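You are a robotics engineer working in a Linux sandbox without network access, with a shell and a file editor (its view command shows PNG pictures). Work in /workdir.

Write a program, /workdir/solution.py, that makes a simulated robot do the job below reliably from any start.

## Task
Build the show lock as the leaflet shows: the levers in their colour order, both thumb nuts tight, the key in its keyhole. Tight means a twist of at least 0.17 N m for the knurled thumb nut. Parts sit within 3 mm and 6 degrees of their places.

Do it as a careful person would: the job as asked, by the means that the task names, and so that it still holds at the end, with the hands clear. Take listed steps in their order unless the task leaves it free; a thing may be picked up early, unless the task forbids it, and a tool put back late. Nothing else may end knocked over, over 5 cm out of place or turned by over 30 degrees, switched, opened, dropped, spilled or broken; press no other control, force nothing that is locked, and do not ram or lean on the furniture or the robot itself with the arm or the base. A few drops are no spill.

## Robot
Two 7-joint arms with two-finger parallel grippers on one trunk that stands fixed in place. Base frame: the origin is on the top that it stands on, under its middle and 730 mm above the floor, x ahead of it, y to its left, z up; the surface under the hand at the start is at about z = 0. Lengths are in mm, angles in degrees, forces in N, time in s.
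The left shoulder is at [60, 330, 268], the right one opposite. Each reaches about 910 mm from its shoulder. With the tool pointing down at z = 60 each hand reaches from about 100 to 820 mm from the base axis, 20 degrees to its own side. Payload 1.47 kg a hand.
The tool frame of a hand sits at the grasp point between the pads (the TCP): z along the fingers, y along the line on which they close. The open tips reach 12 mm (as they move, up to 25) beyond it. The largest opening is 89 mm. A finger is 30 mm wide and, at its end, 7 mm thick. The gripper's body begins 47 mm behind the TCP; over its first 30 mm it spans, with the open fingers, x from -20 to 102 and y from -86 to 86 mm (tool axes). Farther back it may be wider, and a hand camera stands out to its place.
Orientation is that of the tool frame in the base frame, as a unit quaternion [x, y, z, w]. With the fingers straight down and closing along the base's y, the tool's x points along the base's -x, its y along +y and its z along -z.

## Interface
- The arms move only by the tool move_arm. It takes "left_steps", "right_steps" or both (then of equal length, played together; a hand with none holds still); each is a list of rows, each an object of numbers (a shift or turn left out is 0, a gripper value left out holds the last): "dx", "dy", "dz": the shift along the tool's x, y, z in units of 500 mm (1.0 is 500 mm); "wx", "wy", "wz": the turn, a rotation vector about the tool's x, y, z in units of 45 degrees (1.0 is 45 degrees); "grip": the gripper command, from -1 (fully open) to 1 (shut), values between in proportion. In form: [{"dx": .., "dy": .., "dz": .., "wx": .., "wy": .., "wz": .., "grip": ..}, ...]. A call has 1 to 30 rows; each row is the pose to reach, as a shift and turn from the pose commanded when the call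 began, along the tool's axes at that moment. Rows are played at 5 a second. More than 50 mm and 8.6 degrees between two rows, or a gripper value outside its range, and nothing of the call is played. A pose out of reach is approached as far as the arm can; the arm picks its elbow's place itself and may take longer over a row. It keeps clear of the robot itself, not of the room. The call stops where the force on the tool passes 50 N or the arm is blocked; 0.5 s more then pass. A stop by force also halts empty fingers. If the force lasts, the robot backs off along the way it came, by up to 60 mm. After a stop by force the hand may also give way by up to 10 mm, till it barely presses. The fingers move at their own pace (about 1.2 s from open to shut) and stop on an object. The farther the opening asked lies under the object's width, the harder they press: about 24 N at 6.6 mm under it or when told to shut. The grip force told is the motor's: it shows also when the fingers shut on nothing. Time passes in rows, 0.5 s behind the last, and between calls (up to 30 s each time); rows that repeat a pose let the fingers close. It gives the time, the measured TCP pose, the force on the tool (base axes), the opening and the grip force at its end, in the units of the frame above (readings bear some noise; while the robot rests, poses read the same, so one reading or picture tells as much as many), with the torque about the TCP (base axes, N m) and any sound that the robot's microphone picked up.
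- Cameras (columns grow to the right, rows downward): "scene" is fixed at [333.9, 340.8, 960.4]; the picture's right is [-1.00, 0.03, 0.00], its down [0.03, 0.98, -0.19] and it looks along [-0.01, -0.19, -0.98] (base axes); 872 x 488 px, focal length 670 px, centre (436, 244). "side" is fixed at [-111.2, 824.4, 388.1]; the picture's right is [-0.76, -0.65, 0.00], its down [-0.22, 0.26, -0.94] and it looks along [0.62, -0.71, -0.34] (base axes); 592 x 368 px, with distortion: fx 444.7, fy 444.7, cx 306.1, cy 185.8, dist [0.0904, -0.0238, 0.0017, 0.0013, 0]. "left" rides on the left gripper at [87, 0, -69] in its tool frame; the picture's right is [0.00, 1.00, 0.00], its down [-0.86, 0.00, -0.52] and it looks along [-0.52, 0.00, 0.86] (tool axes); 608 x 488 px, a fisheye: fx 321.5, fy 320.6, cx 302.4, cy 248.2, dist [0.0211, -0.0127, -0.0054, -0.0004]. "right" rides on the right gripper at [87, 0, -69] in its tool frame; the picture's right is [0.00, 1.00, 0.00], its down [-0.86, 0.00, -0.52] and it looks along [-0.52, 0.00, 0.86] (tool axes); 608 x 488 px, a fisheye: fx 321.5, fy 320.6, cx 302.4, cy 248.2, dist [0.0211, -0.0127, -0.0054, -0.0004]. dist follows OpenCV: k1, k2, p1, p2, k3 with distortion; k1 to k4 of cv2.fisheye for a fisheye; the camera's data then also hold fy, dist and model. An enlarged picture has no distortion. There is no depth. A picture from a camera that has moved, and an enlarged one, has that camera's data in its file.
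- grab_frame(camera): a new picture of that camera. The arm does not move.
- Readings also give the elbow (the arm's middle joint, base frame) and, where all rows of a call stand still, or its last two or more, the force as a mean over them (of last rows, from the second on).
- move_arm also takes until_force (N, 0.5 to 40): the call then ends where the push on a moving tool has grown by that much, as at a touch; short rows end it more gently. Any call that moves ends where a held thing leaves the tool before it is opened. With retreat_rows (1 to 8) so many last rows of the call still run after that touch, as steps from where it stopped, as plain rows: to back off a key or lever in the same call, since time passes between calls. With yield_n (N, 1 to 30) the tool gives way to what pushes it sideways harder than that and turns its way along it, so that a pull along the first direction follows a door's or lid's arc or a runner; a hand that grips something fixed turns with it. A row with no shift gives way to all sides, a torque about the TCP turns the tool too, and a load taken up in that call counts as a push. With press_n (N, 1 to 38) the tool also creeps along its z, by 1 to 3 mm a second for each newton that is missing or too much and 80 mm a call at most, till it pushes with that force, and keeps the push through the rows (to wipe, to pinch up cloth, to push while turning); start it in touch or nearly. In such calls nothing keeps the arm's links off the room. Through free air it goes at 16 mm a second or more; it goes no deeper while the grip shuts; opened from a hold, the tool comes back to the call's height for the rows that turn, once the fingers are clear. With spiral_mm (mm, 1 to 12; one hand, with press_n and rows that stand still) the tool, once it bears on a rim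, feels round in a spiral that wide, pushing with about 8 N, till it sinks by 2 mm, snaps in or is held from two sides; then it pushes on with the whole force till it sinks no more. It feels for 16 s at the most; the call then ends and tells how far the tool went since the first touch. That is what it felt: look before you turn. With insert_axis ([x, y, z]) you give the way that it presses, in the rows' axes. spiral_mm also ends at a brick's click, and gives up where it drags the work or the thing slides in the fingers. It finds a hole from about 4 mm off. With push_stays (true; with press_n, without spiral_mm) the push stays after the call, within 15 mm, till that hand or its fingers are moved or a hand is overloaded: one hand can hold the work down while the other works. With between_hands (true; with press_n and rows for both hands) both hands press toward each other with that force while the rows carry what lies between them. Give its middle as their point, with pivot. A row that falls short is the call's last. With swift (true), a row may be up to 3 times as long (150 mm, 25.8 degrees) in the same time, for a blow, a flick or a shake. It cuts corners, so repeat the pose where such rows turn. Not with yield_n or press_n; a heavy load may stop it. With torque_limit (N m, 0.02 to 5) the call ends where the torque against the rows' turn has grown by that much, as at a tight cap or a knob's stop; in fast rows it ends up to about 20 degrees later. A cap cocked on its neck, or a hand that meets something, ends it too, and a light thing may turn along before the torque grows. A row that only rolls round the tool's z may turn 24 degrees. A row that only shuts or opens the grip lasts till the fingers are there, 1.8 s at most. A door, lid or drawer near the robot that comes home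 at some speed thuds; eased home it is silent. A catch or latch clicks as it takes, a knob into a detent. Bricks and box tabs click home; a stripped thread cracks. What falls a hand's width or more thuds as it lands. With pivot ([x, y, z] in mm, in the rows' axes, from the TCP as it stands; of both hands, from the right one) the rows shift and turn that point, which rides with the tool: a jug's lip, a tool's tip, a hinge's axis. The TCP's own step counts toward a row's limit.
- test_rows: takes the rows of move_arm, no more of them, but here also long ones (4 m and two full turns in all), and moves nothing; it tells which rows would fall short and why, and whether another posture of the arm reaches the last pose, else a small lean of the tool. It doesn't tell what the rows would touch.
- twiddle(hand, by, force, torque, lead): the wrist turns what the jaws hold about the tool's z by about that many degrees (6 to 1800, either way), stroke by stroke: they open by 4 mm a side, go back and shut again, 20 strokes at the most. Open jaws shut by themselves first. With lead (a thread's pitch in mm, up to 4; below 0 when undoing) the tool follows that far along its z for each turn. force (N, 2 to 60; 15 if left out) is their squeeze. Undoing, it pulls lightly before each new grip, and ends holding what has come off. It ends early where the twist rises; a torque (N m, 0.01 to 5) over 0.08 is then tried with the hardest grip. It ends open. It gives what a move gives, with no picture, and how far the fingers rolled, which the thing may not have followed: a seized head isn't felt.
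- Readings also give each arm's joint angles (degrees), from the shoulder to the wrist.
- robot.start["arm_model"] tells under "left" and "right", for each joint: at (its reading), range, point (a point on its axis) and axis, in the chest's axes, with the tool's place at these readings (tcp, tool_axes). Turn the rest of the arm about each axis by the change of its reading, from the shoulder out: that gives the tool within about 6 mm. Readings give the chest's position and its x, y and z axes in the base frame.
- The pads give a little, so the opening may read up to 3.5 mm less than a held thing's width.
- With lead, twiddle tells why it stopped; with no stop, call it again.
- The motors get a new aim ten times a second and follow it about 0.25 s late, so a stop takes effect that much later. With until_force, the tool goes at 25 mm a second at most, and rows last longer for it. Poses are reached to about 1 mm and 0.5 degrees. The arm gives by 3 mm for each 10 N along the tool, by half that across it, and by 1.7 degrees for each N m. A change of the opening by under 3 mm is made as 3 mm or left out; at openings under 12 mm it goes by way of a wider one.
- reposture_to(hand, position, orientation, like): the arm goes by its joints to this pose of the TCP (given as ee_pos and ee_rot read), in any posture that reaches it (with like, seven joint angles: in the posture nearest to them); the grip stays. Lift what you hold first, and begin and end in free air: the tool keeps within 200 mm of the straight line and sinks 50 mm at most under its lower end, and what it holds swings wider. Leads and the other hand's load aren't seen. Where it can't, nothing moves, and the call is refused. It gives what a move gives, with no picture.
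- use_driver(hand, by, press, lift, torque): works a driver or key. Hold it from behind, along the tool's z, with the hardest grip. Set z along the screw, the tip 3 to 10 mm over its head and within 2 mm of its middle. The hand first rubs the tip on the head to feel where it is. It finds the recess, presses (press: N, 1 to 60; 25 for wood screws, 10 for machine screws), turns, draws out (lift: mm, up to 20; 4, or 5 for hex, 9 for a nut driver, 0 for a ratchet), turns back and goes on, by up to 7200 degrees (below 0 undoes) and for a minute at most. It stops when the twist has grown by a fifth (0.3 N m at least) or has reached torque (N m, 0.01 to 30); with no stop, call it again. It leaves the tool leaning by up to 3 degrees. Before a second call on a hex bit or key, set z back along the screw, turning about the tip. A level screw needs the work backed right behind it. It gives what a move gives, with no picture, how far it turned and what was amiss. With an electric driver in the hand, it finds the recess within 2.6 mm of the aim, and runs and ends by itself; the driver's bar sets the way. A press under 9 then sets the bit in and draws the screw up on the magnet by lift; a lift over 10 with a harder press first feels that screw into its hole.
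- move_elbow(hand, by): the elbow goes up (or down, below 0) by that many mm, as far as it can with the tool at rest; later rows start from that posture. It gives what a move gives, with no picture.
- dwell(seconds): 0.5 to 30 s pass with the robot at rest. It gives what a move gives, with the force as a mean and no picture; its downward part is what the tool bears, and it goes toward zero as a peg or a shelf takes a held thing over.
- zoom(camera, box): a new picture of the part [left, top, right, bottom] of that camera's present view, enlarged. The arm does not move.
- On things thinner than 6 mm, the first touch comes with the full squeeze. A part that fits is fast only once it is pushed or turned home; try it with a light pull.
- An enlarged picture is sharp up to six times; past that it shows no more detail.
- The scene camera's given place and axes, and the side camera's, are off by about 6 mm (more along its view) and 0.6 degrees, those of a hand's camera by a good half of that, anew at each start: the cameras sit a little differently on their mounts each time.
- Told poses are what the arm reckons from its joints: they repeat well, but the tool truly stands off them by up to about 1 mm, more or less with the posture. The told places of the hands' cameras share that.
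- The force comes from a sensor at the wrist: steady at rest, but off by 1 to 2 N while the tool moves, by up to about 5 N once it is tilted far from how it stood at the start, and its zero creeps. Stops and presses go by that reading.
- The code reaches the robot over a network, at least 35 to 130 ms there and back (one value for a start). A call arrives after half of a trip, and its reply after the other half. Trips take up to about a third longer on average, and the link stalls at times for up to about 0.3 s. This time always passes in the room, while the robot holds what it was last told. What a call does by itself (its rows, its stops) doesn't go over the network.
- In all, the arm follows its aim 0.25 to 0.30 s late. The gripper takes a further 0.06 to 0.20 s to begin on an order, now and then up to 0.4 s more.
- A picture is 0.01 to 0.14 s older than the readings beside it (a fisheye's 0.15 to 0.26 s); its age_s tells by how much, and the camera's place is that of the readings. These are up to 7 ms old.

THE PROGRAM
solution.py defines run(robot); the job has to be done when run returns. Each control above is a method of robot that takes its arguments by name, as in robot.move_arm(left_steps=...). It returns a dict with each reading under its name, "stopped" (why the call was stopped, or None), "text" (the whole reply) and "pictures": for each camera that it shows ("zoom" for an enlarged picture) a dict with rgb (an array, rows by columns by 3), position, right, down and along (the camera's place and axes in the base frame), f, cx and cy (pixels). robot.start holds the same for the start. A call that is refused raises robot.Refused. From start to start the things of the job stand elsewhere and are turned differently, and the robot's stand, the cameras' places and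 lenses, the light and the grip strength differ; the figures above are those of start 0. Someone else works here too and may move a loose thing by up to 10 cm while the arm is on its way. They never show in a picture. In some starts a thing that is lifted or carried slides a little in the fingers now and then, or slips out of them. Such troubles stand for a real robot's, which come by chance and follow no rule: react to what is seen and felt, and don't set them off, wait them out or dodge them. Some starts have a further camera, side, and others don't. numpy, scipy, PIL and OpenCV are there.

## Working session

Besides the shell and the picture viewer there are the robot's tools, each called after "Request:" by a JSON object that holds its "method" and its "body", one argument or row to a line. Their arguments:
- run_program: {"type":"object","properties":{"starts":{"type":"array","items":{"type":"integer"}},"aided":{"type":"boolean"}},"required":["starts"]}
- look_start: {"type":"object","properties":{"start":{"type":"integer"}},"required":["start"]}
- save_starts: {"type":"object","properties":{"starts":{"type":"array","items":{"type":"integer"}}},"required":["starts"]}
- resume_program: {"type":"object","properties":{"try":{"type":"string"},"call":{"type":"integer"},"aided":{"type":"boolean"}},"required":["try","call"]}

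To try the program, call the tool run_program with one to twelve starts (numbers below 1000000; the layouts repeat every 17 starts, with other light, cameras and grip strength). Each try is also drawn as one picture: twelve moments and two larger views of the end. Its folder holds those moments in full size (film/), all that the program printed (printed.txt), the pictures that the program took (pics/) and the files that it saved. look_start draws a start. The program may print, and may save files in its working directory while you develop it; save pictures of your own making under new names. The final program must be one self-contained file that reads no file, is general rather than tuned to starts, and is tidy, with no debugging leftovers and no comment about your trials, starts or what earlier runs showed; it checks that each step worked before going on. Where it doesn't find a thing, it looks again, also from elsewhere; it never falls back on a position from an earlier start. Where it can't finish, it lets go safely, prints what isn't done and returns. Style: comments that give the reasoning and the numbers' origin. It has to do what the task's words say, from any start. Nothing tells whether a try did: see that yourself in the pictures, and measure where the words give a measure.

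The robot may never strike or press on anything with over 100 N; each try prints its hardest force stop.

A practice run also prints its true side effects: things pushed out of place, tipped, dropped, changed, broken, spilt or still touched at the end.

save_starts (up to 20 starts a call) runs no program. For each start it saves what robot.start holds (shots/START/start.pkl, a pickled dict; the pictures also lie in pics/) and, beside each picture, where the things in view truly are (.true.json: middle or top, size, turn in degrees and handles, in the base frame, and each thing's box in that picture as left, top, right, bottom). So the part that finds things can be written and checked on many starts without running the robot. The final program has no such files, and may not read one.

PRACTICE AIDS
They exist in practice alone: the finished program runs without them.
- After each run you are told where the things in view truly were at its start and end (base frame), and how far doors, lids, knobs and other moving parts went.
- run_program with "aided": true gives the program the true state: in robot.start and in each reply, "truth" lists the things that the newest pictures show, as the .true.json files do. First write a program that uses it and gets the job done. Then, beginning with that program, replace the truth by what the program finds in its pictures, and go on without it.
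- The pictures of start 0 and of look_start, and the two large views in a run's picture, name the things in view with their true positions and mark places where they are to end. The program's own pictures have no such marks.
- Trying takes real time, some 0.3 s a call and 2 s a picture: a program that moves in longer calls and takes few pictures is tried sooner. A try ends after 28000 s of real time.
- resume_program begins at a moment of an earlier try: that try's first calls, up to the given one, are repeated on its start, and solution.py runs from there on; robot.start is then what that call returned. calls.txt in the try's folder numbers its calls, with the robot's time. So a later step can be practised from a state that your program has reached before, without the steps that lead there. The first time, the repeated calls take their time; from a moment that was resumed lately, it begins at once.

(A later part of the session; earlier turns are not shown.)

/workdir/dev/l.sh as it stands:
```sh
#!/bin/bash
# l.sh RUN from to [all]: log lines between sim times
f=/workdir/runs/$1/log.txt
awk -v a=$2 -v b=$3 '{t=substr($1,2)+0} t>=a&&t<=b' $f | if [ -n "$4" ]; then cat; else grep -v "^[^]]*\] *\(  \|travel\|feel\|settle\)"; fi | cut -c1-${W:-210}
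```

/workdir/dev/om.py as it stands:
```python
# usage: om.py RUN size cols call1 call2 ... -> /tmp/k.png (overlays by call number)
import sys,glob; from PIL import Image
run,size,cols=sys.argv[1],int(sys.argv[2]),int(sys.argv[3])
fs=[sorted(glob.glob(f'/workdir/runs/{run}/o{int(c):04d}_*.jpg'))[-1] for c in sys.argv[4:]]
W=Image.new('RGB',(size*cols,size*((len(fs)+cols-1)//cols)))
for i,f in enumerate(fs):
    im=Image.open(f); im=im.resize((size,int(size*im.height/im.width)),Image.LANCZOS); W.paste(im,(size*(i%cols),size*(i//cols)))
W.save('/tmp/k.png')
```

Request:
{"method": "run_program", "body": {
  "starts": [112,113,114,115,116,117,118,119,120,121,122,123],
  "aided": true
}}

```text
start 112: the program ran to its end; ended at 1750 s after 966 calls; force stops 0; side effects: none; picture: runs/026_start112/film.png
truly, at the start (base frame, mm): show lock case middle [216.0, 118.0, 31.0], turned 93.0 degrees; lock bolt middle [339.0, 202.0, 10.0], turned -102.0 degrees; red lock lever middle [428.0, 215.0, 20.0], turned 0.0 degrees; blue lock lever middle [428.0, 111.0, 20.0], turned 0.0 degrees; gold lock lever middle [428.0, 7.0, 20.0], turned 0.0 degrees; green lock lever middle [428.0, 163.0, 20.0], turned 0.0 degrees; purple lock lever middle [428.0, 59.0, 20.0], turned 0.0 degrees; pivot collar middle [223.0, -57.0, 21.0], turned -70.0 degrees; latch bar middle [418.0, 379.0, 10.0], turned 137.0 degrees; handle follower middle [390.0, -171.0, 16.0], turned 139.0 degrees; keyway sleeve middle [186.0, -132.0, 12.0], turned 76.0 degrees; clear lock cover middle [344.0, -57.0, 30.0], turned -28.0 degrees; show lock key middle [427.0, 285.0, 45.0], turned -89.0 degrees; knurled thumb nut middle [283.0, 323.0, 7.0], turned 35.0 degrees; knurled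 thumb nut middle [203.0, 289.0, 7.0], turned -109.0 degrees; key block middle [424.0, 285.0, 15.0], turned -89.0 degrees
truly, at the end (base frame, mm): show lock case middle [216.0, 118.0, 31.0], turned 93.0 degrees; lock bolt middle [213.0, 139.0, 33.0], turned 93.0 degrees; red lock lever middle [215.0, 117.0, 28.0], turned 92.0 degrees; blue lock lever middle [215.0, 117.0, 30.0], turned 93.0 degrees; gold lock lever middle [216.0, 117.0, 34.0], turned 90.0 degrees; green lock lever middle [216.0, 117.0, 37.0], turned 90.0 degrees; purple lock lever middle [216.0, 117.0, 40.0], turned 89.0 degrees; pivot collar middle [216.0, 96.0, 44.0], turned -44.0 degrees; latch bar middle [182.0, 142.0, 33.0], turned 92.0 degrees; handle follower middle [193.0, 72.0, 39.0], turned -85.0 degrees; keyway sleeve middle [244.0, 121.0, 35.0], turned 92.0 degrees; clear lock cover middle [217.0, 118.0, 59.0], turned 93.0 degrees; show lock key middle [245.0, 122.0, 62.0], turned 93.0 degrees; knurled thumb nut middle [194.0, 167.0, 58.0], turned -32.0 degrees; knurled thumb nut middle [251.0, 70.0, 58.0], turned 70.0 degrees; carriage leaflet middle [593.0, -439.0, 133.0], turned -90.0 degrees
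[239s c162] Another attempt is needed: the part has slipped out of the fingers.
[606s c384] Another attempt is needed: the part has slipped out of the fingers.
[901s c589] UPSET follower_drop
[980s c645] A step has to be done again: the follower is no longer in its place.
[1136s c763] Another attempt is needed: the fingers do not hold the nut as they should.
[1736s c961] The lock is built.
[1750s c966] real 3749 s, cpu 140

start 113: the program ran to its end; ended at 2086 s after 1344 calls; force stops 1, the hardest at 50 N; side effects: none; picture: runs/026_start113/film.png
truly, at the start (base frame, mm): show lock case middle [355.0, 130.0, 31.0], turned 90.0 degrees; lock bolt middle [203.0, -6.0, 10.0], turned 99.0 degrees; red lock lever middle [478.0, 215.0, 20.0], turned 0.0 degrees; blue lock lever middle [478.0, 111.0, 20.0], turned 0.0 degrees; gold lock lever middle [478.0, 7.0, 20.0], turned 0.0 degrees; green lock lever middle [478.0, 163.0, 20.0], turned 0.0 degrees; purple lock lever middle [478.0, 59.0, 20.0], turned 0.0 degrees; pivot collar middle [139.0, 90.0, 21.0], turned -122.0 degrees; latch bar middle [293.0, 307.0, 10.0], turned 69.0 degrees; handle follower middle [265.0, -164.0, 16.0], turned 115.0 degrees; keyway sleeve middle [275.0, -42.0, 12.0], turned -8.0 degrees; clear lock cover middle [413.0, -75.0, 30.0], turned 50.0 degrees; show lock key middle [437.0, 320.0, 45.0], turned -119.0 degrees; knurled thumb nut middle [193.0, 110.0, 7.0], turned -60.0 degrees; knurled thumb nut middle [362.0, 257.0, 7.0], turned -20.0 degrees; cover rest middle [399.0, -101.0, 9.0], turned -80.0 degrees
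truly, at the end (base frame, mm): show lock case middle [353.0, 130.0, 31.0], turned 90.0 degrees; lock bolt middle [352.0, 152.0, 33.0], turned 90.0 degrees; red lock lever middle [352.0, 129.0, 28.0], turned 89.0 degrees; blue lock lever middle [353.0, 129.0, 30.0], turned 88.0 degrees; gold lock lever middle [353.0, 129.0, 34.0], turned 85.0 degrees; green lock lever middle [353.0, 129.0, 37.0], turned 85.0 degrees; purple lock lever middle [353.0, 129.0, 40.0], turned 85.0 degrees; pivot collar middle [330.0, 123.0, 26.0], turned -58.0 degrees; latch bar middle [320.0, 154.0, 33.0], turned 89.0 degrees; handle follower middle [328.0, 85.0, 39.0], turned 90.0 degrees; keyway sleeve middle [380.0, 132.0, 35.0], turned 92.0 degrees; clear lock cover middle [413.0, -75.0, 30.0], turned 50.0 degrees; show lock key middle [437.0, 320.0, 45.0], turned -119.0 degrees; knurled thumb nut middle [193.0, 110.0, 7.0], turned -60.0 degrees; knurled thumb nut middle [362.0, 257.0, 7.0], turned -20.0 degrees; brass pattern key middle [474.0, -478.0, 19.0], turned -90.0 degrees
[402s c262] Another attempt is needed: the sleeve does not go in.
[706s c455] Another attempt is needed: the part has slipped out of the fingers.
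[895s c580] Another attempt is needed: the part has slipped out of the fingers.
[1858s c1193] Another attempt is needed: the right arm was stopped: stopped in row 2 (right hand): the force on the tool passed its limit at 50 N (the readings are from after the stop); the commanded pose is now the measured one.
[1946s c1251] Another attempt is needed: no arm can get at the collar.
[1964s c1266] Another attempt is needed: no arm can get at the collar.
[1985s c1281] Another attempt is needed: no arm can get at the collar.
[2006s c1296] Another attempt is needed: no arm can get at the collar.
[2026s c1310] Another attempt is needed: no arm can get at the collar.
[2047s c1324] Another attempt is needed: no arm can get at the collar.
[2067s c1338] Giving up: no arm can get at the collar. Not done: collar, cover, nut, nut, key.
[2086s c1344] real 2976 s, cpu 288

start 114: the program ran to its end; ended at 1824 s after 906 calls; force stops 0; side effects: none; picture: runs/026_start114/film.png
truly, at the start (base frame, mm): show lock case middle [277.0, 167.0, 31.0], turned 175.0 degrees; lock bolt middle [192.0, 314.0, 10.0], turned 3.0 degrees; red lock lever middle [478.0, 265.0, 20.0], turned 0.0 degrees; blue lock lever middle [478.0, 161.0, 20.0], turned 0.0 degrees; gold lock lever middle [478.0, 57.0, 20.0], turned 0.0 degrees; green lock lever middle [478.0, 213.0, 20.0], turned 0.0 degrees; purple lock lever middle [478.0, 109.0, 20.0], turned 0.0 degrees; pivot collar middle [286.0, 28.0, 21.0], turned -96.0 degrees; latch bar middle [185.0, 376.0, 10.0], turned -2.0 degrees; handle follower middle [71.0, 127.0, 16.0], turned 96.0 degrees; keyway sleeve middle [249.0, -22.0, 12.0], turned 60.0 degrees; clear lock cover middle [348.0, -73.0, 30.0], turned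 -177.0 degrees; show lock key middle [343.0, 334.0, 45.0], turned -76.0 degrees; knurled thumb nut middle [333.0, 274.0, 7.0], turned 15.0 degrees; knurled thumb nut middle [338.0, 426.0, 7.0], turned 176.0 degrees; show lock leaflet middle [638.0, 107.0, 133.0], turned -90.0 degrees
truly, at the end (base frame, mm): show lock case middle [277.0, 166.0, 31.0], turned 175.0 degrees; lock bolt middle [255.0, 166.0, 33.0], turned 176.0 degrees; red lock lever middle [278.0, 164.0, 28.0], turned 176.0 degrees; blue lock lever middle [278.0, 164.0, 30.0], turned 176.0 degrees; gold lock lever middle [277.0, 164.0, 34.0], turned 176.0 degrees; green lock lever middle [278.0, 164.0, 37.0], turned 176.0 degrees; purple lock lever middle [278.0, 164.0, 40.0], turned 176.0 degrees; pivot collar middle [299.0, 163.0, 44.0], turned -81.0 degrees; latch bar middle [250.0, 135.0, 33.0], turned 174.0 degrees; handle follower middle [320.0, 137.0, 39.0], turned -5.0 degrees; keyway sleeve middle [277.0, 193.0, 35.0], turned 173.0 degrees; clear lock cover middle [277.0, 166.0, 59.0], turned 175.0 degrees; show lock key middle [278.0, 194.0, 62.0], turned 175.0 degrees; knurled thumb nut middle [225.0, 151.0, 58.0], turned 39.0 degrees; knurled thumb nut middle [329.0, 194.0, 58.0], turned 112.0 degrees; uncut steel key middle [474.0, -492.0, 19.0], turned -90.0 degrees
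[368s c204] Another attempt is needed: the bolt is not in the fingers as it should be.
[563s c326] Another attempt is needed: the part has slipped out of the fingers.
[726s c427] Another attempt is needed: the part has slipped out of the fingers.
[987s c582] UPSET sleeve_drop
[1065s c634] A step has to be done again: the sleeve is no longer in its place.
[1240s c736] Another attempt is needed: the cover has slid too far in the fingers.
[1811s c902] The lock is built.
[1824s c906] real 3739 s, cpu 137

start 115: the program ran to its end; ended at 1297 s after 670 calls; force stops 0; side effects: none; picture: runs/026_start115/film.png
truly, at the start (base frame, mm): show lock case middle [242.0, 117.0, 31.0], turned -179.0 degrees; lock bolt middle [296.0, 230.0, 10.0], turned -171.0 degrees; red lock lever middle [487.0, 219.0, 20.0], turned 0.0 degrees; blue lock lever middle [487.0, 115.0, 20.0], turned 0.0 degrees; gold lock lever middle [487.0, 11.0, 20.0], turned 0.0 degrees; green lock lever middle [487.0, 167.0, 20.0], turned 0.0 degrees; purple lock lever middle [487.0, 63.0, 20.0], turned 0.0 degrees; pivot collar middle [235.0, -60.0, 21.0], turned -120.0 degrees; latch bar middle [327.0, 316.0, 10.0], turned 164.0 degrees; handle follower middle [118.0, 70.0, 16.0], turned 101.0 degrees; keyway sleeve middle [172.0, -55.0, 12.0], turned -73.0 degrees; clear lock cover middle [376.0, -79.0, 30.0], turned 87.0 degrees; show lock key middle [488.0, 298.0, 45.0], turned -113.0 degrees; knurled thumb nut middle [416.0, 364.0, 7.0], turned 52.0 degrees; knurled thumb nut middle [412.0, 163.0, 7.0], turned 20.0 degrees; show lock leaflet middle [646.0, 75.0, 133.0], turned -90.0 degrees
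truly, at the end (base frame, mm): show lock case middle [242.0, 117.0, 31.0], turned -179.0 degrees; lock bolt middle [221.0, 115.0, 33.0], turned -179.0 degrees; red lock lever middle [243.0, 115.0, 28.0], turned -179.0 degrees; blue lock lever middle [243.0, 115.0, 30.0], turned -179.0 degrees; gold lock lever middle [243.0, 116.0, 34.0], turned -179.0 degrees; green lock lever middle [243.0, 116.0, 37.0], turned -179.0 degrees; purple lock lever middle [243.0, 115.0, 40.0], turned -180.0 degrees; pivot collar middle [263.0, 116.0, 44.0], turned -101.0 degrees; latch bar middle [217.0, 84.0, 33.0], turned 180.0 degrees; handle follower middle [287.0, 92.0, 39.0], turned -19.0 degrees; keyway sleeve middle [240.0, 144.0, 35.0], turned 179.0 degrees; clear lock cover middle [242.0, 117.0, 59.0], turned -179.0 degrees; show lock key middle [240.0, 145.0, 62.0], turned -179.0 degrees; knurled thumb nut middle [291.0, 150.0, 58.0], turned -4.0 degrees; knurled thumb nut middle [192.0, 97.0, 58.0], turned -54.0 degrees; brass pattern key middle [474.0, -478.0, 19.0], turned -90.0 degrees
[727s c483] UPSET follower_turn
[1284s c665] The lock is built.
[1298s c670] real 3168 s, cpu 71

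start 116: the program ran to its end; ended at 1767 s after 1441 calls; force stops 2, the hardest at 70 N; side effects: none; picture: runs/026_start116/film.png
truly, at the start (base frame, mm): show lock case middle [349.0, 191.0, 31.0], turned -91.0 degrees; lock bolt middle [175.0, 236.0, 10.0], turned -14.0 degrees; red lock lever middle [474.0, 277.0, 20.0], turned 0.0 degrees; blue lock lever middle [473.0, 173.0, 20.0], turned 0.0 degrees; gold lock lever middle [472.0, 69.0, 20.0], turned 0.0 degrees; green lock lever middle [473.0, 225.0, 20.0], turned 0.0 degrees; purple lock lever middle [473.0, 121.0, 20.0], turned 0.0 degrees; pivot collar middle [309.0, 66.0, 21.0], turned -89.0 degrees; latch bar middle [226.0, 334.0, 10.0], turned -34.0 degrees; handle follower middle [161.0, 129.0, 16.0], turned -175.0 degrees; keyway sleeve middle [482.0, -10.0, 12.0], turned -59.0 degrees; clear lock cover middle [337.0, -79.0, 26.0], turned 176.0 degrees; show lock key middle [367.0, 378.0, 45.0], turned -77.0 degrees; knurled thumb nut middle [137.0, 380.0, 7.0], turned -56.0 degrees; knurled thumb nut middle [526.0, 349.0, 7.0], turned 168.0 degrees; show lock leaflet middle [638.0, 74.0, 133.0], turned -91.0 degrees
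truly, at the end (base frame, mm): show lock case middle [349.0, 191.0, 31.0], turned -91.0 degrees; lock bolt middle [350.0, 170.0, 33.0], turned -91.0 degrees; red lock lever middle [351.0, 192.0, 28.0], turned -91.0 degrees; blue lock lever middle [351.0, 192.0, 31.0], turned -90.0 degrees; gold lock lever middle [351.0, 192.0, 34.0], turned -90.0 degrees; green lock lever middle [351.0, 193.0, 37.0], turned -90.0 degrees; purple lock lever middle [351.0, 193.0, 40.0], turned -91.0 degrees; pivot collar middle [351.0, 214.0, 44.0], turned -78.0 degrees; latch bar middle [382.0, 165.0, 33.0], turned -92.0 degrees; handle follower middle [375.0, 236.0, 39.0], turned 89.0 degrees; keyway sleeve middle [322.0, 189.0, 35.0], turned -88.0 degrees; clear lock cover middle [349.0, 192.0, 59.0], turned -91.0 degrees; show lock key middle [320.0, 190.0, 62.0], turned -91.0 degrees; knurled thumb nut middle [318.0, 242.0, 58.0], turned -144.0 degrees; knurled thumb nut middle [367.0, 141.0, 58.0], turned 120.0 degrees; uncut steel key middle [474.0, -492.0, 19.0], turned -90.0 degrees
[507s c324] Another attempt is needed: the part has slipped out of the fingers.
[753s c488] UPSET sleeve_drop
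[787s c517] A step has to be done again: the sleeve is no longer in its place.
[1051s c989] Another attempt is needed: no arm can get at the nut.
[1164s c1277] Another attempt is needed: no arm can get at the nut.
[1232s c1317] Another attempt is needed: the left arm has fallen short of its goal.
[1753s c1436] The lock is built.
[1767s c1441] real 3999 s, cpu 99

start 117: the program ran to its end; ended at 1706 s after 949 calls; force stops 0; side effects: none; picture: runs/026_start117/film.png
truly, at the start (base frame, mm): show lock case middle [264.0, 111.0, 31.0], turned -90.0 degrees; lock bolt middle [355.0, 50.0, 10.0], turned 88.0 degrees; red lock lever middle [428.0, 215.0, 20.0], turned 0.0 degrees; blue lock lever middle [428.0, 111.0, 20.0], turned 0.0 degrees; gold lock lever middle [428.0, 7.0, 20.0], turned 0.0 degrees; green lock lever middle [428.0, 163.0, 20.0], turned 0.0 degrees; purple lock lever middle [428.0, 59.0, 20.0], turned 0.0 degrees; pivot collar middle [90.0, 72.0, 21.0], turned -97.0 degrees; latch bar middle [355.0, 318.0, 10.0], turned -112.0 degrees; handle follower middle [401.0, -110.0, 16.0], turned -88.0 degrees; keyway sleeve middle [433.0, -50.0, 12.0], turned -67.0 degrees; clear lock cover middle [302.0, -116.0, 28.0], turned -83.0 degrees; show lock key middle [427.0, 302.0, 45.0], turned -90.0 degrees; knurled thumb nut middle [239.0, 389.0, 7.0], turned 91.0 degrees; knurled thumb nut middle [155.0, 156.0, 7.0], turned 87.0 degrees; key block middle [424.0, 302.0, 15.0], turned -90.0 degrees
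truly, at the end (base frame, mm): show lock case middle [264.0, 111.0, 31.0], turned -91.0 degrees; lock bolt middle [265.0, 90.0, 33.0], turned -91.0 degrees; red lock lever middle [266.0, 112.0, 28.0], turned -91.0 degrees; blue lock lever middle [266.0, 113.0, 31.0], turned -91.0 degrees; gold lock lever middle [266.0, 112.0, 34.0], turned -90.0 degrees; green lock lever middle [266.0, 113.0, 37.0], turned -91.0 degrees; purple lock lever middle [266.0, 113.0, 40.0], turned -90.0 degrees; pivot collar middle [266.0, 133.0, 44.0], turned -127.0 degrees; latch bar middle [297.0, 86.0, 33.0], turned -92.0 degrees; handle follower middle [290.0, 156.0, 39.0], turned -90.0 degrees; keyway sleeve middle [237.0, 109.0, 35.0], turned -93.0 degrees; clear lock cover middle [264.0, 111.0, 59.0], turned -90.0 degrees; show lock key middle [236.0, 109.0, 62.0], turned -90.0 degrees; knurled thumb nut middle [233.0, 162.0, 58.0], turned -3.0 degrees; knurled thumb nut middle [283.0, 61.0, 58.0], turned 49.0 degrees; carriage leaflet middle [593.0, -439.0, 133.0], turned -90.0 degrees
[645s c442] UPSET sleeve_drop
[689s c477] A step has to be done again: the sleeve is no longer in its place.
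[778s c554] Another attempt is needed: the sleeve does not go in.
[896s c630] Another attempt is needed: the sleeve does not go in.
[1005s c705] Another attempt is needed: the sleeve is not to be seen in its place.
[1693s c944] The lock is built.
[1706s c949] real 3999 s, cpu 87

start 118: the program ran to its end; ended at 2071 s after 1189 calls; force stops 0; side effects: none; picture: runs/026_start118/film.png
truly, at the start (base frame, mm): show lock case middle [347.0, 174.0, 31.0], turned -91.0 degrees; lock bolt middle [221.0, 137.0, 10.0], turned 108.0 degrees; red lock lever middle [467.0, 273.0, 20.0], turned 0.0 degrees; blue lock lever middle [467.0, 169.0, 20.0], turned 0.0 degrees; gold lock lever middle [468.0, 65.0, 20.0], turned 0.0 degrees; green lock lever middle [467.0, 221.0, 20.0], turned 0.0 degrees; purple lock lever middle [467.0, 117.0, 20.0], turned 0.0 degrees; pivot collar middle [192.0, 30.0, 21.0], turned -65.0 degrees; latch bar middle [280.0, 390.0, 10.0], turned -133.0 degrees; handle follower middle [291.0, -22.0, 16.0], turned 21.0 degrees; keyway sleeve middle [119.0, 49.0, 12.0], turned 33.0 degrees; clear lock cover middle [420.0, -43.0, 26.0], turned 129.0 degrees; show lock key middle [474.0, 363.0, 45.0], turned -109.0 degrees; knurled thumb nut middle [559.0, 375.0, 7.0], turned 145.0 degrees; knurled thumb nut middle [302.0, 318.0, 7.0], turned 103.0 degrees; key block middle [472.0, 364.0, 15.0], turned -109.0 degrees
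truly, at the end (base frame, mm): show lock case middle [347.0, 174.0, 31.0], turned -91.0 degrees; lock bolt middle [348.0, 153.0, 33.0], turned -91.0 degrees; red lock lever middle [349.0, 175.0, 28.0], turned -91.0 degrees; blue lock lever middle [349.0, 175.0, 30.0], turned -91.0 degrees; gold lock lever middle [349.0, 175.0, 34.0], turned -91.0 degrees; green lock lever middle [349.0, 175.0, 37.0], turned -91.0 degrees; purple lock lever middle [349.0, 175.0, 40.0], turned -91.0 degrees; pivot collar middle [349.0, 196.0, 44.0], turned -60.0 degrees; latch bar middle [380.0, 149.0, 33.0], turned -92.0 degrees; handle follower middle [373.0, 219.0, 39.0], turned 89.0 degrees; keyway sleeve middle [320.0, 172.0, 35.0], turned -91.0 degrees; clear lock cover middle [347.0, 174.0, 59.0], turned -91.0 degrees; show lock key middle [319.0, 172.0, 62.0], turned -90.0 degrees; knurled thumb nut middle [366.0, 124.0, 58.0], turned -157.0 degrees; knurled thumb nut middle [316.0, 224.0, 58.0], turned 52.0 degrees; uncut steel key middle [474.0, -492.0, 19.0], turned -90.0 degrees
[225s c145] Another attempt is needed: the fingers do not hold the latch bar as they should.
[566s c382] Another attempt is needed: the part has slipped out of the fingers.
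[662s c445] Another attempt is needed: the part has slipped out of the fingers.
[985s c656] Another attempt is needed: the part has slipped out of the fingers.
[1125s c746] Another attempt is needed: the part has slipped out of the fingers.
[1277s c851] UPSET follower_lean
[1351s c908] A step has to be done again: the follower is no longer in its place.
[2015s c1150] Another attempt is needed: the key is not to be seen in its place.
[2057s c1184] The lock is built.
[2071s c1189] real 4088 s, cpu 167

start 119: the program ran to its end; ended at 1592 s after 831 calls; force stops 0; side effects: none; picture: runs/026_start119/film.png
truly, at the start (base frame, mm): show lock case middle [297.0, 143.0, 31.0], turned 17.0 degrees; lock bolt middle [237.0, 355.0, 10.0], turned 2.0 degrees; red lock lever middle [473.0, 252.0, 20.0], turned 1.0 degrees; blue lock lever middle [475.0, 148.0, 20.0], turned 1.0 degrees; gold lock lever middle [477.0, 44.0, 20.0], turned 1.0 degrees; green lock lever middle [474.0, 200.0, 20.0], turned 1.0 degrees; purple lock lever middle [476.0, 96.0, 20.0], turned 1.0 degrees; pivot collar middle [249.0, -11.0, 21.0], turned -89.0 degrees; latch bar middle [203.0, 405.0, 10.0], turned -4.0 degrees; handle follower middle [272.0, 264.0, 16.0], turned 77.0 degrees; keyway sleeve middle [98.0, 82.0, 12.0], turned -179.0 degrees; clear lock cover middle [335.0, -48.0, 30.0], turned 93.0 degrees; show lock key middle [423.0, 353.0, 45.0], turned -74.0 degrees; knurled thumb nut middle [293.0, 410.0, 7.0], turned 116.0 degrees; knurled thumb nut middle [195.0, 269.0, 7.0], turned -70.0 degrees; cover rest middle [364.0, -39.0, 9.0], turned -84.0 degrees
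truly, at the end (base frame, mm): show lock case middle [297.0, 143.0, 31.0], turned 17.0 degrees; lock bolt middle [317.0, 152.0, 33.0], turned 17.0 degrees; red lock lever middle [295.0, 145.0, 28.0], turned 16.0 degrees; blue lock lever middle [296.0, 145.0, 31.0], turned 18.0 degrees; gold lock lever middle [295.0, 145.0, 34.0], turned 17.0 degrees; green lock lever middle [295.0, 146.0, 37.0], turned 18.0 degrees; purple lock lever middle [295.0, 145.0, 40.0], turned 17.0 degrees; pivot collar middle [275.0, 139.0, 44.0], turned -50.0 degrees; latch bar middle [311.0, 182.0, 33.0], turned 16.0 degrees; handle follower middle [247.0, 155.0, 39.0], turned 18.0 degrees; keyway sleeve middle [307.0, 118.0, 35.0], turned 18.0 degrees; clear lock cover middle [298.0, 143.0, 59.0], turned 17.0 degrees; show lock key middle [308.0, 117.0, 62.0], turned 17.0 degrees; knurled thumb nut middle [259.0, 98.0, 58.0], turned 40.0 degrees; knurled thumb nut middle [340.0, 176.0, 58.0], turned -102.0 degrees; uncut steel key middle [474.0, -492.0, 19.0], turned -90.0 degrees
[751s c492] UPSET follower_drop
[830s c547] A step has to be done again: the follower is no longer in its place.
[1525s c787] Another attempt is needed: the key is not to be seen in its place.
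[1578s c827] The lock is built.
[1592s c831] real 3457 s, cpu 96

start 120: the program ran to its end; ended at 1173 s after 746 calls; force stops 0; side effects: none; picture: runs/026_start120/film.png
truly, at the start (base frame, mm): show lock case middle [277.0, 305.0, 31.0], turned 165.0 degrees; lock bolt middle [345.0, 472.0, 10.0], turned 1.0 degrees; red lock lever middle [473.0, 362.0, 20.0], turned -7.0 degrees; blue lock lever middle [461.0, 259.0, 20.0], turned -7.0 degrees; gold lock lever middle [449.0, 155.0, 20.0], turned -7.0 degrees; green lock lever middle [467.0, 310.0, 20.0], turned -7.0 degrees; purple lock lever middle [455.0, 207.0, 20.0], turned -7.0 degrees; pivot collar middle [175.0, 168.0, 21.0], turned -77.0 degrees; latch bar middle [233.0, 413.0, 10.0], turned 0.0 degrees; handle follower middle [109.0, 139.0, 16.0], turned -165.0 degrees; keyway sleeve middle [245.0, -12.0, 12.0], turned 129.0 degrees; clear lock cover middle [403.0, 64.0, 22.0], turned 84.0 degrees; show lock key middle [455.0, 454.0, 45.0], turned -82.0 degrees; knurled thumb nut middle [109.0, 411.0, 7.0], turned 8.0 degrees; knurled thumb nut middle [410.0, 528.0, 7.0], turned -134.0 degrees; key block middle [452.0, 453.0, 15.0], turned -82.0 degrees
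truly, at the end (base frame, mm): show lock case middle [312.0, 303.0, 31.0], turned 166.0 degrees; lock bolt middle [291.0, 306.0, 33.0], turned 166.0 degrees; red lock lever middle [313.0, 301.0, 28.0], turned 166.0 degrees; blue lock lever middle [313.0, 300.0, 31.0], turned 166.0 degrees; gold lock lever middle [313.0, 301.0, 34.0], turned 167.0 degrees; green lock lever middle [313.0, 301.0, 37.0], turned 165.0 degrees; purple lock lever middle [313.0, 301.0, 40.0], turned 166.0 degrees; pivot collar middle [332.0, 280.0, 26.0], turned 47.0 degrees; latch bar middle [280.0, 277.0, 33.0], turned 165.0 degrees; handle follower middle [350.0, 267.0, 39.0], turned -14.0 degrees; keyway sleeve middle [317.0, 329.0, 35.0], turned 166.0 degrees; clear lock cover middle [403.0, 64.0, 22.0], turned 84.0 degrees; show lock key middle [455.0, 454.0, 45.0], turned -82.0 degrees; knurled thumb nut middle [109.0, 411.0, 7.0], turned 8.0 degrees; knurled thumb nut middle [410.0, 528.0, 7.0], turned -134.0 degrees; swarf pan middle [369.0, -517.0, 9.0], turned -90.0 degrees
[891s c540] UPSET collar_drop
[969s c604] A step has to be done again: the collar is no longer in its place.
[980s c616] Another attempt is needed: no arm can get at the collar.
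[1000s c630] Another attempt is needed: no arm can get at the collar.
[1019s c644] Another attempt is needed: no arm can get at the collar.
[1086s c690] Another attempt is needed: no arm can get at the collar.
[1107s c704] Another attempt is needed: no arm can get at the collar.
[1136s c726] Another attempt is needed: no arm can get at the collar.
[1156s c741] Giving up: no arm can get at the collar. Not done: collar, cover, nut, nut, key.
[1173s c746] real 1538 s, cpu 101

start 121: the program ran to its end; ended at 2061 s after 1267 calls; force stops 0; side effects: none; picture: runs/026_start121/film.png
truly, at the start (base frame, mm): show lock case middle [327.0, 168.0, 31.0], turned -92.0 degrees; lock bolt middle [281.0, 313.0, 10.0], turned -19.0 degrees; red lock lever middle [472.0, 271.0, 20.0], turned 0.0 degrees; blue lock lever middle [473.0, 167.0, 20.0], turned 0.0 degrees; gold lock lever middle [473.0, 64.0, 20.0], turned -2.0 degrees; green lock lever middle [472.0, 219.0, 20.0], turned 0.0 degrees; purple lock lever middle [473.0, 115.0, 20.0], turned 0.0 degrees; pivot collar middle [269.0, 35.0, 21.0], turned -58.0 degrees; latch bar middle [172.0, 409.0, 10.0], turned 41.0 degrees; handle follower middle [146.0, 153.0, 16.0], turned 40.0 degrees; keyway sleeve middle [223.0, 138.0, 12.0], turned -17.0 degrees; clear lock cover middle [432.0, -19.0, 25.0], turned -71.0 degrees; show lock key middle [485.0, 350.0, 45.0], turned -88.0 degrees; knurled thumb nut middle [460.0, 432.0, 7.0], turned 80.0 degrees; knurled thumb nut middle [356.0, 401.0, 7.0], turned 48.0 degrees; lever rack middle [474.0, 167.0, 9.0], turned -90.0 degrees
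truly, at the end (base frame, mm): show lock case middle [327.0, 191.0, 31.0], turned -94.0 degrees; lock bolt middle [328.0, 169.0, 33.0], turned -94.0 degrees; red lock lever middle [330.0, 191.0, 28.0], turned -91.0 degrees; blue lock lever middle [331.0, 192.0, 31.0], turned -92.0 degrees; gold lock lever middle [330.0, 192.0, 34.0], turned -93.0 degrees; green lock lever middle [329.0, 192.0, 37.0], turned -94.0 degrees; purple lock lever middle [330.0, 192.0, 40.0], turned -92.0 degrees; pivot collar middle [331.0, 213.0, 44.0], turned -26.0 degrees; latch bar middle [359.0, 163.0, 33.0], turned -95.0 degrees; handle follower middle [356.0, 233.0, 39.0], turned 86.0 degrees; keyway sleeve middle [315.0, 221.0, 30.0], turned 160.0 degrees; clear lock cover middle [432.0, -19.0, 25.0], turned -71.0 degrees; show lock key middle [485.0, 350.0, 45.0], turned -88.0 degrees; knurled thumb nut middle [460.0, 432.0, 7.0], turned 80.0 degrees; knurled thumb nut middle [356.0, 401.0, 7.0], turned 48.0 degrees; uncut steel key middle [474.0, -492.0, 19.0], turned -90.0 degrees
[498s c304] Another attempt is needed: the part has slipped out of the fingers.
[823s c528] UPSET sleeve_drop
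[884s c574] A step has to be done again: the sleeve is no longer in its place.
[1011s c642] Another attempt is needed: the fingers met something above the sleeve.
[1032s c654] Another attempt is needed: the fingers met something above the sleeve.
[1055s c666] Another attempt is needed: the fingers met something above the sleeve.
[1364s c857] Another attempt is needed: no arm can get at the sleeve.
[2049s c1262] Giving up: 30 attempts at the sleeve have failed. Not done: sleeve, cover, nut, nut, key.
[2061s c1267] real 3547 s, cpu 287

start 122: the program ran to its end; ended at 1503 s after 774 calls; force stops 0; side effects: none; picture: runs/026_start122/film.png
truly, at the start (base frame, mm): show lock case middle [220.0, 153.0, 31.0], turned -7.0 degrees; lock bolt middle [212.0, 304.0, 10.0], turned -3.0 degrees; red lock lever middle [478.0, 265.0, 20.0], turned 0.0 degrees; blue lock lever middle [478.0, 161.0, 20.0], turned 0.0 degrees; gold lock lever middle [478.0, 57.0, 20.0], turned 0.0 degrees; green lock lever middle [478.0, 213.0, 20.0], turned 0.0 degrees; purple lock lever middle [478.0, 109.0, 20.0], turned 0.0 degrees; pivot collar middle [250.0, 21.0, 21.0], turned -88.0 degrees; latch bar middle [328.0, 395.0, 10.0], turned 69.0 degrees; handle follower middle [236.0, -110.0, 16.0], turned -118.0 degrees; keyway sleeve middle [209.0, 48.0, 12.0], turned 95.0 degrees; clear lock cover middle [358.0, -59.0, 30.0], turned -88.0 degrees; show lock key middle [480.0, 363.0, 45.0], turned -109.0 degrees; knurled thumb nut middle [386.0, 426.0, 7.0], turned -146.0 degrees; knurled thumb nut middle [381.0, 178.0, 7.0], turned 17.0 degrees; cover rest middle [358.0, -59.0, 9.0], turned -88.0 degrees
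truly, at the end (base frame, mm): show lock case middle [220.0, 153.0, 31.0], turned -8.0 degrees; lock bolt middle [242.0, 152.0, 33.0], turned -8.0 degrees; red lock lever middle [220.0, 155.0, 28.0], turned -7.0 degrees; blue lock lever middle [219.0, 155.0, 30.0], turned -8.0 degrees; gold lock lever middle [219.0, 155.0, 34.0], turned -7.0 degrees; green lock lever middle [220.0, 156.0, 37.0], turned -7.0 degrees; purple lock lever middle [220.0, 155.0, 40.0], turned -8.0 degrees; pivot collar middle [198.0, 158.0, 44.0], turned -108.0 degrees; latch bar middle [249.0, 183.0, 33.0], turned -9.0 degrees; handle follower middle [179.0, 185.0, 39.0], turned -7.0 degrees; keyway sleeve middle [219.0, 126.0, 35.0], turned -7.0 degrees; clear lock cover middle [220.0, 154.0, 59.0], turned -7.0 degrees; show lock key middle [219.0, 126.0, 62.0], turned -8.0 degrees; knurled thumb nut middle [166.0, 128.0, 58.0], turned 113.0 degrees; knurled thumb nut middle [272.0, 166.0, 58.0], turned -30.0 degrees; uncut steel key middle [474.0, -492.0, 19.0], turned -90.0 degrees
[701s c454] UPSET collar_drop
[802s c520] A step has to be done again: the collar is no longer in its place.
[1438s c731] Another attempt is needed: the key is not to be seen in its place.
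[1488s c769] The lock is built.
[1503s c774] real 3494 s, cpu 62

start 123: the program ran to its end; ended at 3817 s after 2021 calls; force stops 0; side effects: none; picture: runs/026_start123/film.png
truly, at the start (base frame, mm): show lock case middle [267.0, 154.0, 31.0], turned 82.0 degrees; lock bolt middle [215.0, 333.0, 10.0], turned -178.0 degrees; red lock lever middle [478.0, 265.0, 20.0], turned 0.0 degrees; blue lock lever middle [478.0, 161.0, 20.0], turned 0.0 degrees; gold lock lever middle [478.0, 57.0, 20.0], turned 0.0 degrees; green lock lever middle [478.0, 213.0, 20.0], turned 0.0 degrees; purple lock lever middle [478.0, 109.0, 20.0], turned 0.0 degrees; pivot collar middle [387.0, 119.0, 21.0], turned -106.0 degrees; latch bar middle [121.0, 102.0, 10.0], turned 90.0 degrees; handle follower middle [263.0, -57.0, 16.0], turned -8.0 degrees; keyway sleeve middle [442.0, -86.0, 12.0], turned -19.0 degrees; clear lock cover middle [343.0, -61.0, 30.0], turned -94.0 degrees; show lock key middle [420.0, 390.0, 45.0], turned -81.0 degrees; knurled thumb nut middle [332.0, 307.0, 7.0], turned -117.0 degrees; knurled thumb nut middle [291.0, 412.0, 7.0], turned 154.0 degrees; show lock leaflet middle [643.0, 161.0, 133.0], turned -90.0 degrees
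truly, at the end (base frame, mm): show lock case middle [269.0, 154.0, 31.0], turned 81.0 degrees; lock bolt middle [147.0, 99.0, 10.0], turned 120.0 degrees; red lock lever middle [158.0, 80.0, 5.0], turned 121.0 degrees; blue lock lever middle [157.0, 79.0, 8.0], turned 123.0 degrees; gold lock lever middle [267.0, 153.0, 25.0], turned 82.0 degrees; green lock lever middle [478.0, 213.0, 20.0], turned 0.0 degrees; purple lock lever middle [478.0, 109.0, 20.0], turned 0.0 degrees; pivot collar middle [387.0, 119.0, 21.0], turned -106.0 degrees; latch bar middle [240.0, 183.0, 33.0], turned 81.0 degrees; handle follower middle [236.0, 113.0, 39.0], turned 81.0 degrees; keyway sleeve middle [296.0, 152.0, 35.0], turned 81.0 degrees; clear lock cover middle [343.0, -61.0, 30.0], turned -94.0 degrees; show lock key middle [421.0, 390.0, 45.0], turned -81.0 degrees; knurled thumb nut middle [332.0, 307.0, 7.0], turned -117.0 degrees; knurled thumb nut middle [291.0, 412.0, 7.0], turned 154.0 degrees; uncut steel key middle [474.0, -492.0, 19.0], turned -90.0 degrees
[224s c140] Another attempt is needed: the latch bar has slid too far in the fingers.
[637s c400] Another attempt is needed: the fingers do not hold the gold lever as they should.
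[974s c557] Another attempt is needed: the gold lever is not to be seen in its place.
[1401s c757] Another attempt is needed: the gold lever is nowhere to be seen.
[1759s c945] Another attempt is needed: the gold lever is nowhere to be seen.
[2206s c1177] Another attempt is needed: the gold lever is nowhere to be seen.
[2591s c1379] Another attempt is needed: the gold lever is nowhere to be seen.
[3016s c1613] Another attempt is needed: the gold lever is nowhere to be seen.
[3411s c1814] Another attempt is needed: the gold lever is nowhere to be seen.
[3806s c2017] Giving up: the gold lever is nowhere to be seen. Not done: gold lever, green lever, purple lever, collar, cover, nut, nut, key.
[3817s c2021] real 4111 s, cpu 618
```

```bash
cd /workdir
W=190 dev/l.sh 026_start123 590 980 | grep -v "fallen?" | cut -c1-190 | head -50
```

```text
[591s c373] plan === gold lever (478.3,57.5,18.3 y0.0 l0.1) left cost 3.3 gap 40.0 pick [ -31.  522.   42. -148.    0.   -0.    0.] place [-36. 257.  56. -62.]
[614s c385] look_at_held gold lever change [0.46 0.38 0.08 0.2  0.1  0.2 ] gap 30.0
[624s c389] look_at_held gold lever change [-0.33 -0.43 -0.41  0.07  0.61 -0.02] gap 30.0
[629s c394] look_at_held gold lever change [ 0.1   0.32  0.44 -0.01 -0.29 -0.02] gap 30.0
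[637s c400] install TROUBLE the fingers do not hold the gold lever as they should
[637s c400] PRINT Another attempt is needed: the fingers do not hold the gold lever as they should.
[642s c403] free_place (159.8,80.3,2.1 y119.8 l4.2)(159.9,80.2,0.0 y119.8 l0.0)
[656s c408] recover done
[672s c414] plan === gold lever (159.9,80.2,0.0 y119.8 l0.0) right cost 13.2 gap 40.0 pick [ 79. 442.  25.  41.   0.   0.   0.] place [ 68. 551.  57.  14.]
[861s c495] confirm gold lever True (158.6,79.7,8.3 y125.0 l0.2)
[861s c495] find gold lever (158.6,79.7,8.3 y125.0 l0.2)
[880s c501] plan === gold lever (158.6,79.7,8.3 y125.0 l0.2) right cost 4.2 gap 40.0 pick [ 79. 440.  32.  46.   0.  -0.   0.] place [ 68. 552.  56.  14.]
[903s c512] look_at_held gold lever change [-1.08  0.47 -0.12 -0.01 -0.04  0.9 ] gap 30.0
[912s c516] look_at_held gold lever change [-0.04 -0.11 -0.45  0.12  0.15  0.1 ] gap 30.0
[917s c521] look_at_held gold lever change [ 0.02 -0.01 -0.14 -0.02  0.03  0.02] gap 30.0
[974s c557] inspect >>> gold lever [5.3 0.5] [ 5.2 -0.5 -0.1 -0.  -0.2  0.4]
[974s c557] install TROUBLE the gold lever is not to be seen in its place
[974s c557] PRINT Another attempt is needed: the gold lever is not to be seen in its place.
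[979s c559] recover done
```

```bash
cd /workdir && W=260 dev/l.sh 026_start123 626 657 all | sed 's/stopped in row/row/; s/TOUCH line, as far along as the tool got/T/' | head -30; python3 dev/om.py 026_start123 500 2 389 394
```

```text
[628s c392] feel left -0.18 off [ 0.43 -0.26 -0.18  0.05  0.1   0.06] F [-0.6, 0.0, 0.5]
[629s c394]   fit LEVER 0.90 (264.5,154.1,49.0 y82.1 l0.3)
[629s c394] look_at_held gold lever change [ 0.1   0.32  0.44 -0.01 -0.29 -0.02] gap 30.0
[629s c395]   fit CASE 0.94 (266.6,154.0,-0.1 y82.2 l0.0)
[631s c396] settle [-0.23  0.46  0.18 -0.02  0.02  0.04]
[633s c397]    move_arm {'until_force': 4} | row 9 (left hand): T [271.1, 178.4, 61.5] F [-1.0, 0.7, 0.9] M [0.02, -0.07, 0.01] gap 21.8
[633s c397] feel left 3.45 off [-1.62  2.54  3.49 -0.16  0.01 -0.07] F [-1.0, 0.7, 0.9]
[634s c398]    move_arm {'until_force': 4} | row 3 (left hand): T [271.3, 178.2, 61.5] F [-0.5, 0.3, 0.5] M [0.03, -0.06, -0.01] gap 21.8
[634s c398] feel left 3.46 off [-0.12  0.22  3.46 -0.    0.   -0.09] F [-0.5, 0.3, 0.5]
[637s c400] install TROUBLE the fingers do not hold the gold lever as they should
[637s c400] PRINT Another attempt is needed: the fingers do not hold the gold lever as they should.
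[642s c403] free_place (159.8,80.3,2.1 y119.8 l4.2)(159.9,80.2,0.0 y119.8 l0.0)
[647s c404] travel left [-69. 249. 143.   9.] J [ 38. -40.  30. 161.  22.  62. -10.] elbow [-78. 404. 521.]
[652s c406]    move_arm {'until_force': 4.0} | row 9 (left hand): T [147.1, 102.0, 40.3] F [-0.6, 0.4, -1.4] M [-0.06, -0.08, 0.0] gap 21.8
[652s c406] feel left 14.07 off [ 0.47 -0.32 14.09 -0.02 -0.22  0.1 ] F [-0.6, 0.4, -1.4]
[656s c408] recover done
```

View /tmp/k.png

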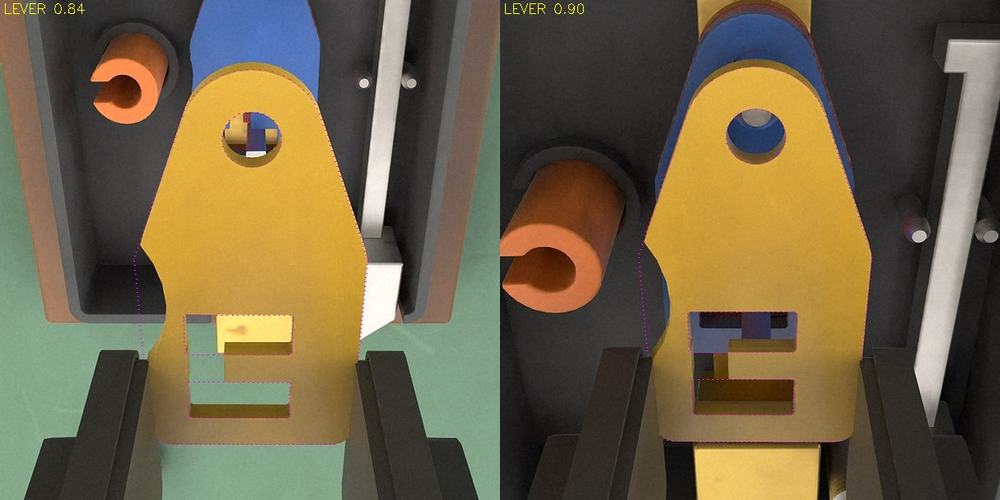

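```bash
cd /workdir && W=200 dev/l.sh 026_start116 900 1300 | grep -v "fallen?\|look_at_held" | head -30;  grep -n "passed its limit\|force on the tool" runs/026_start116/log.txt | cut -c1-330; grep -c . runs/026_start116/calls.txt
```

```text
[956s c775] plan === nut (136.9,380.1,0.0 y2.2 l0.1) NONE
[976s c813] plan_drag === nut (136.9,380.1,0.0 y2.2 l0.1) to (133.0,394.6,0.0 y2.2 l0.1) NONE
[991s c849] plan_drag === nut (136.9,380.1,0.0 y2.2 l0.1) to (151.9,380.1,0.0 y2.2 l0.1) NONE
[1006s c885] plan_drag === nut (136.9,380.1,0.0 y2.2 l0.1) to (129.4,393.1,0.0 y2.2 l0.1) NONE
[1021s c921] plan_drag === nut (136.9,380.1,0.0 y2.2 l0.1) to (144.4,393.1,0.0 y2.2 l0.1) NONE
[1036s c953] plan_drag === nut (136.9,380.1,0.0 y2.2 l0.1) to (144.4,367.1,0.0 y2.2 l0.1) NONE
[1051s c989] plan_drag === nut (136.9,380.1,0.0 y2.2 l0.1) to (136.9,395.1,0.0 y2.2 l0.1) NONE
[1051s c989] install TROUBLE no arm can get at the nut
[1051s c989] PRINT Another attempt is needed: no arm can get at the nut.
[1054s c991] recover done
[1086s c1021] confirm nut True (136.0,380.7,0.0 y-80.8 l0.0)
[1086s c1021] find nut (136.0,380.7,0.0 y-80.8 l0.0)
[1154s c1177] plan === nut (136.0,380.7,0.0 y-80.8 l0.0) NONE
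[1164s c1201] plan_drag === nut (136.0,380.7,0.0 y-80.8 l0.0) to (139.9,395.2,0.0 y-80.8 l0.0) NONE
[1164s c1218] plan_drag === nut (136.0,380.7,0.0 y-80.8 l0.0) to (151.0,380.7,0.0 y-80.8 l0.0) NONE
[1164s c1235] plan_drag === nut (136.0,380.7,0.0 y-80.8 l0.0) to (128.5,393.7,0.0 y-80.8 l0.0) NONE
[1164s c1252] plan_drag === nut (136.0,380.7,0.0 y-80.8 l0.0) to (136.0,395.7,0.0 y-80.8 l0.0) NONE
[1164s c1269] plan_drag === nut (136.0,380.7,0.0 y-80.8 l0.0) to (143.5,393.7,0.0 y-80.8 l0.0) NONE
[1164s c1277] plan_drag === nut (136.0,380.7,0.0 y-80.8 l0.0) to (139.9,366.2,0.0 y-80.8 l0.0) NONE
[1164s c1277] install TROUBLE no arm can get at the nut
[1164s c1277] PRINT Another attempt is needed: no arm can get at the nut.
[1178s c1279] recover done
[1192s c1293] confirm nut True (136.8,380.4,0.0 y-75.6 l0.0)
[1192s c1293] find nut (136.8,380.4,0.0 y-75.6 l0.0)
[1213s c1305] plan === nut (136.8,380.4,0.0 y-75.6 l0.0) left cost 10.1 gap 33.0 pick [ 34. 101.  30.   6.  -0. -25.  -0.] RELAY w23
[1232s c1317] fall_short TROUBLE the left arm has fallen short of its goal
[1232s c1317] PRINT Another attempt is needed: the left arm has fallen short of its goal.
[1236s c1320] fall_short TROUBLE the left arm has fallen short of its goal
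[1240s c1322] free_place (200.0,140.0,0.0 y180.0 l0.0)(200.0,140.0,0.0 y180.0 l0.0)
[1259s c1328] recover done
1027:[1232s c1317]    move_arm {} | stops so far: 1, the hardest at 50 N stopped in row 3 (left hand): the force on the tool passed its limit at 50 N (the readings are from after the stop); the commanded pose is now the measured one [140.8, 385.3, 29.4] F [0.3, 0.1, -0.3] M [-0.04, 0.04, -0.04] gap 22.9
1030:[1236s c1320]    move_arm {} | stops so far: 2, the hardest at 70 N stopped in row 4 (left hand): the force on the tool passed its limit at 70 N (the readings are from after the stop); the commanded pose is now the measured one [141.4, 385.3, 29.1] F [0.4, -0.9, 2.7] M [0.01, 0.04, -0.05] gap 22.9
1441
```

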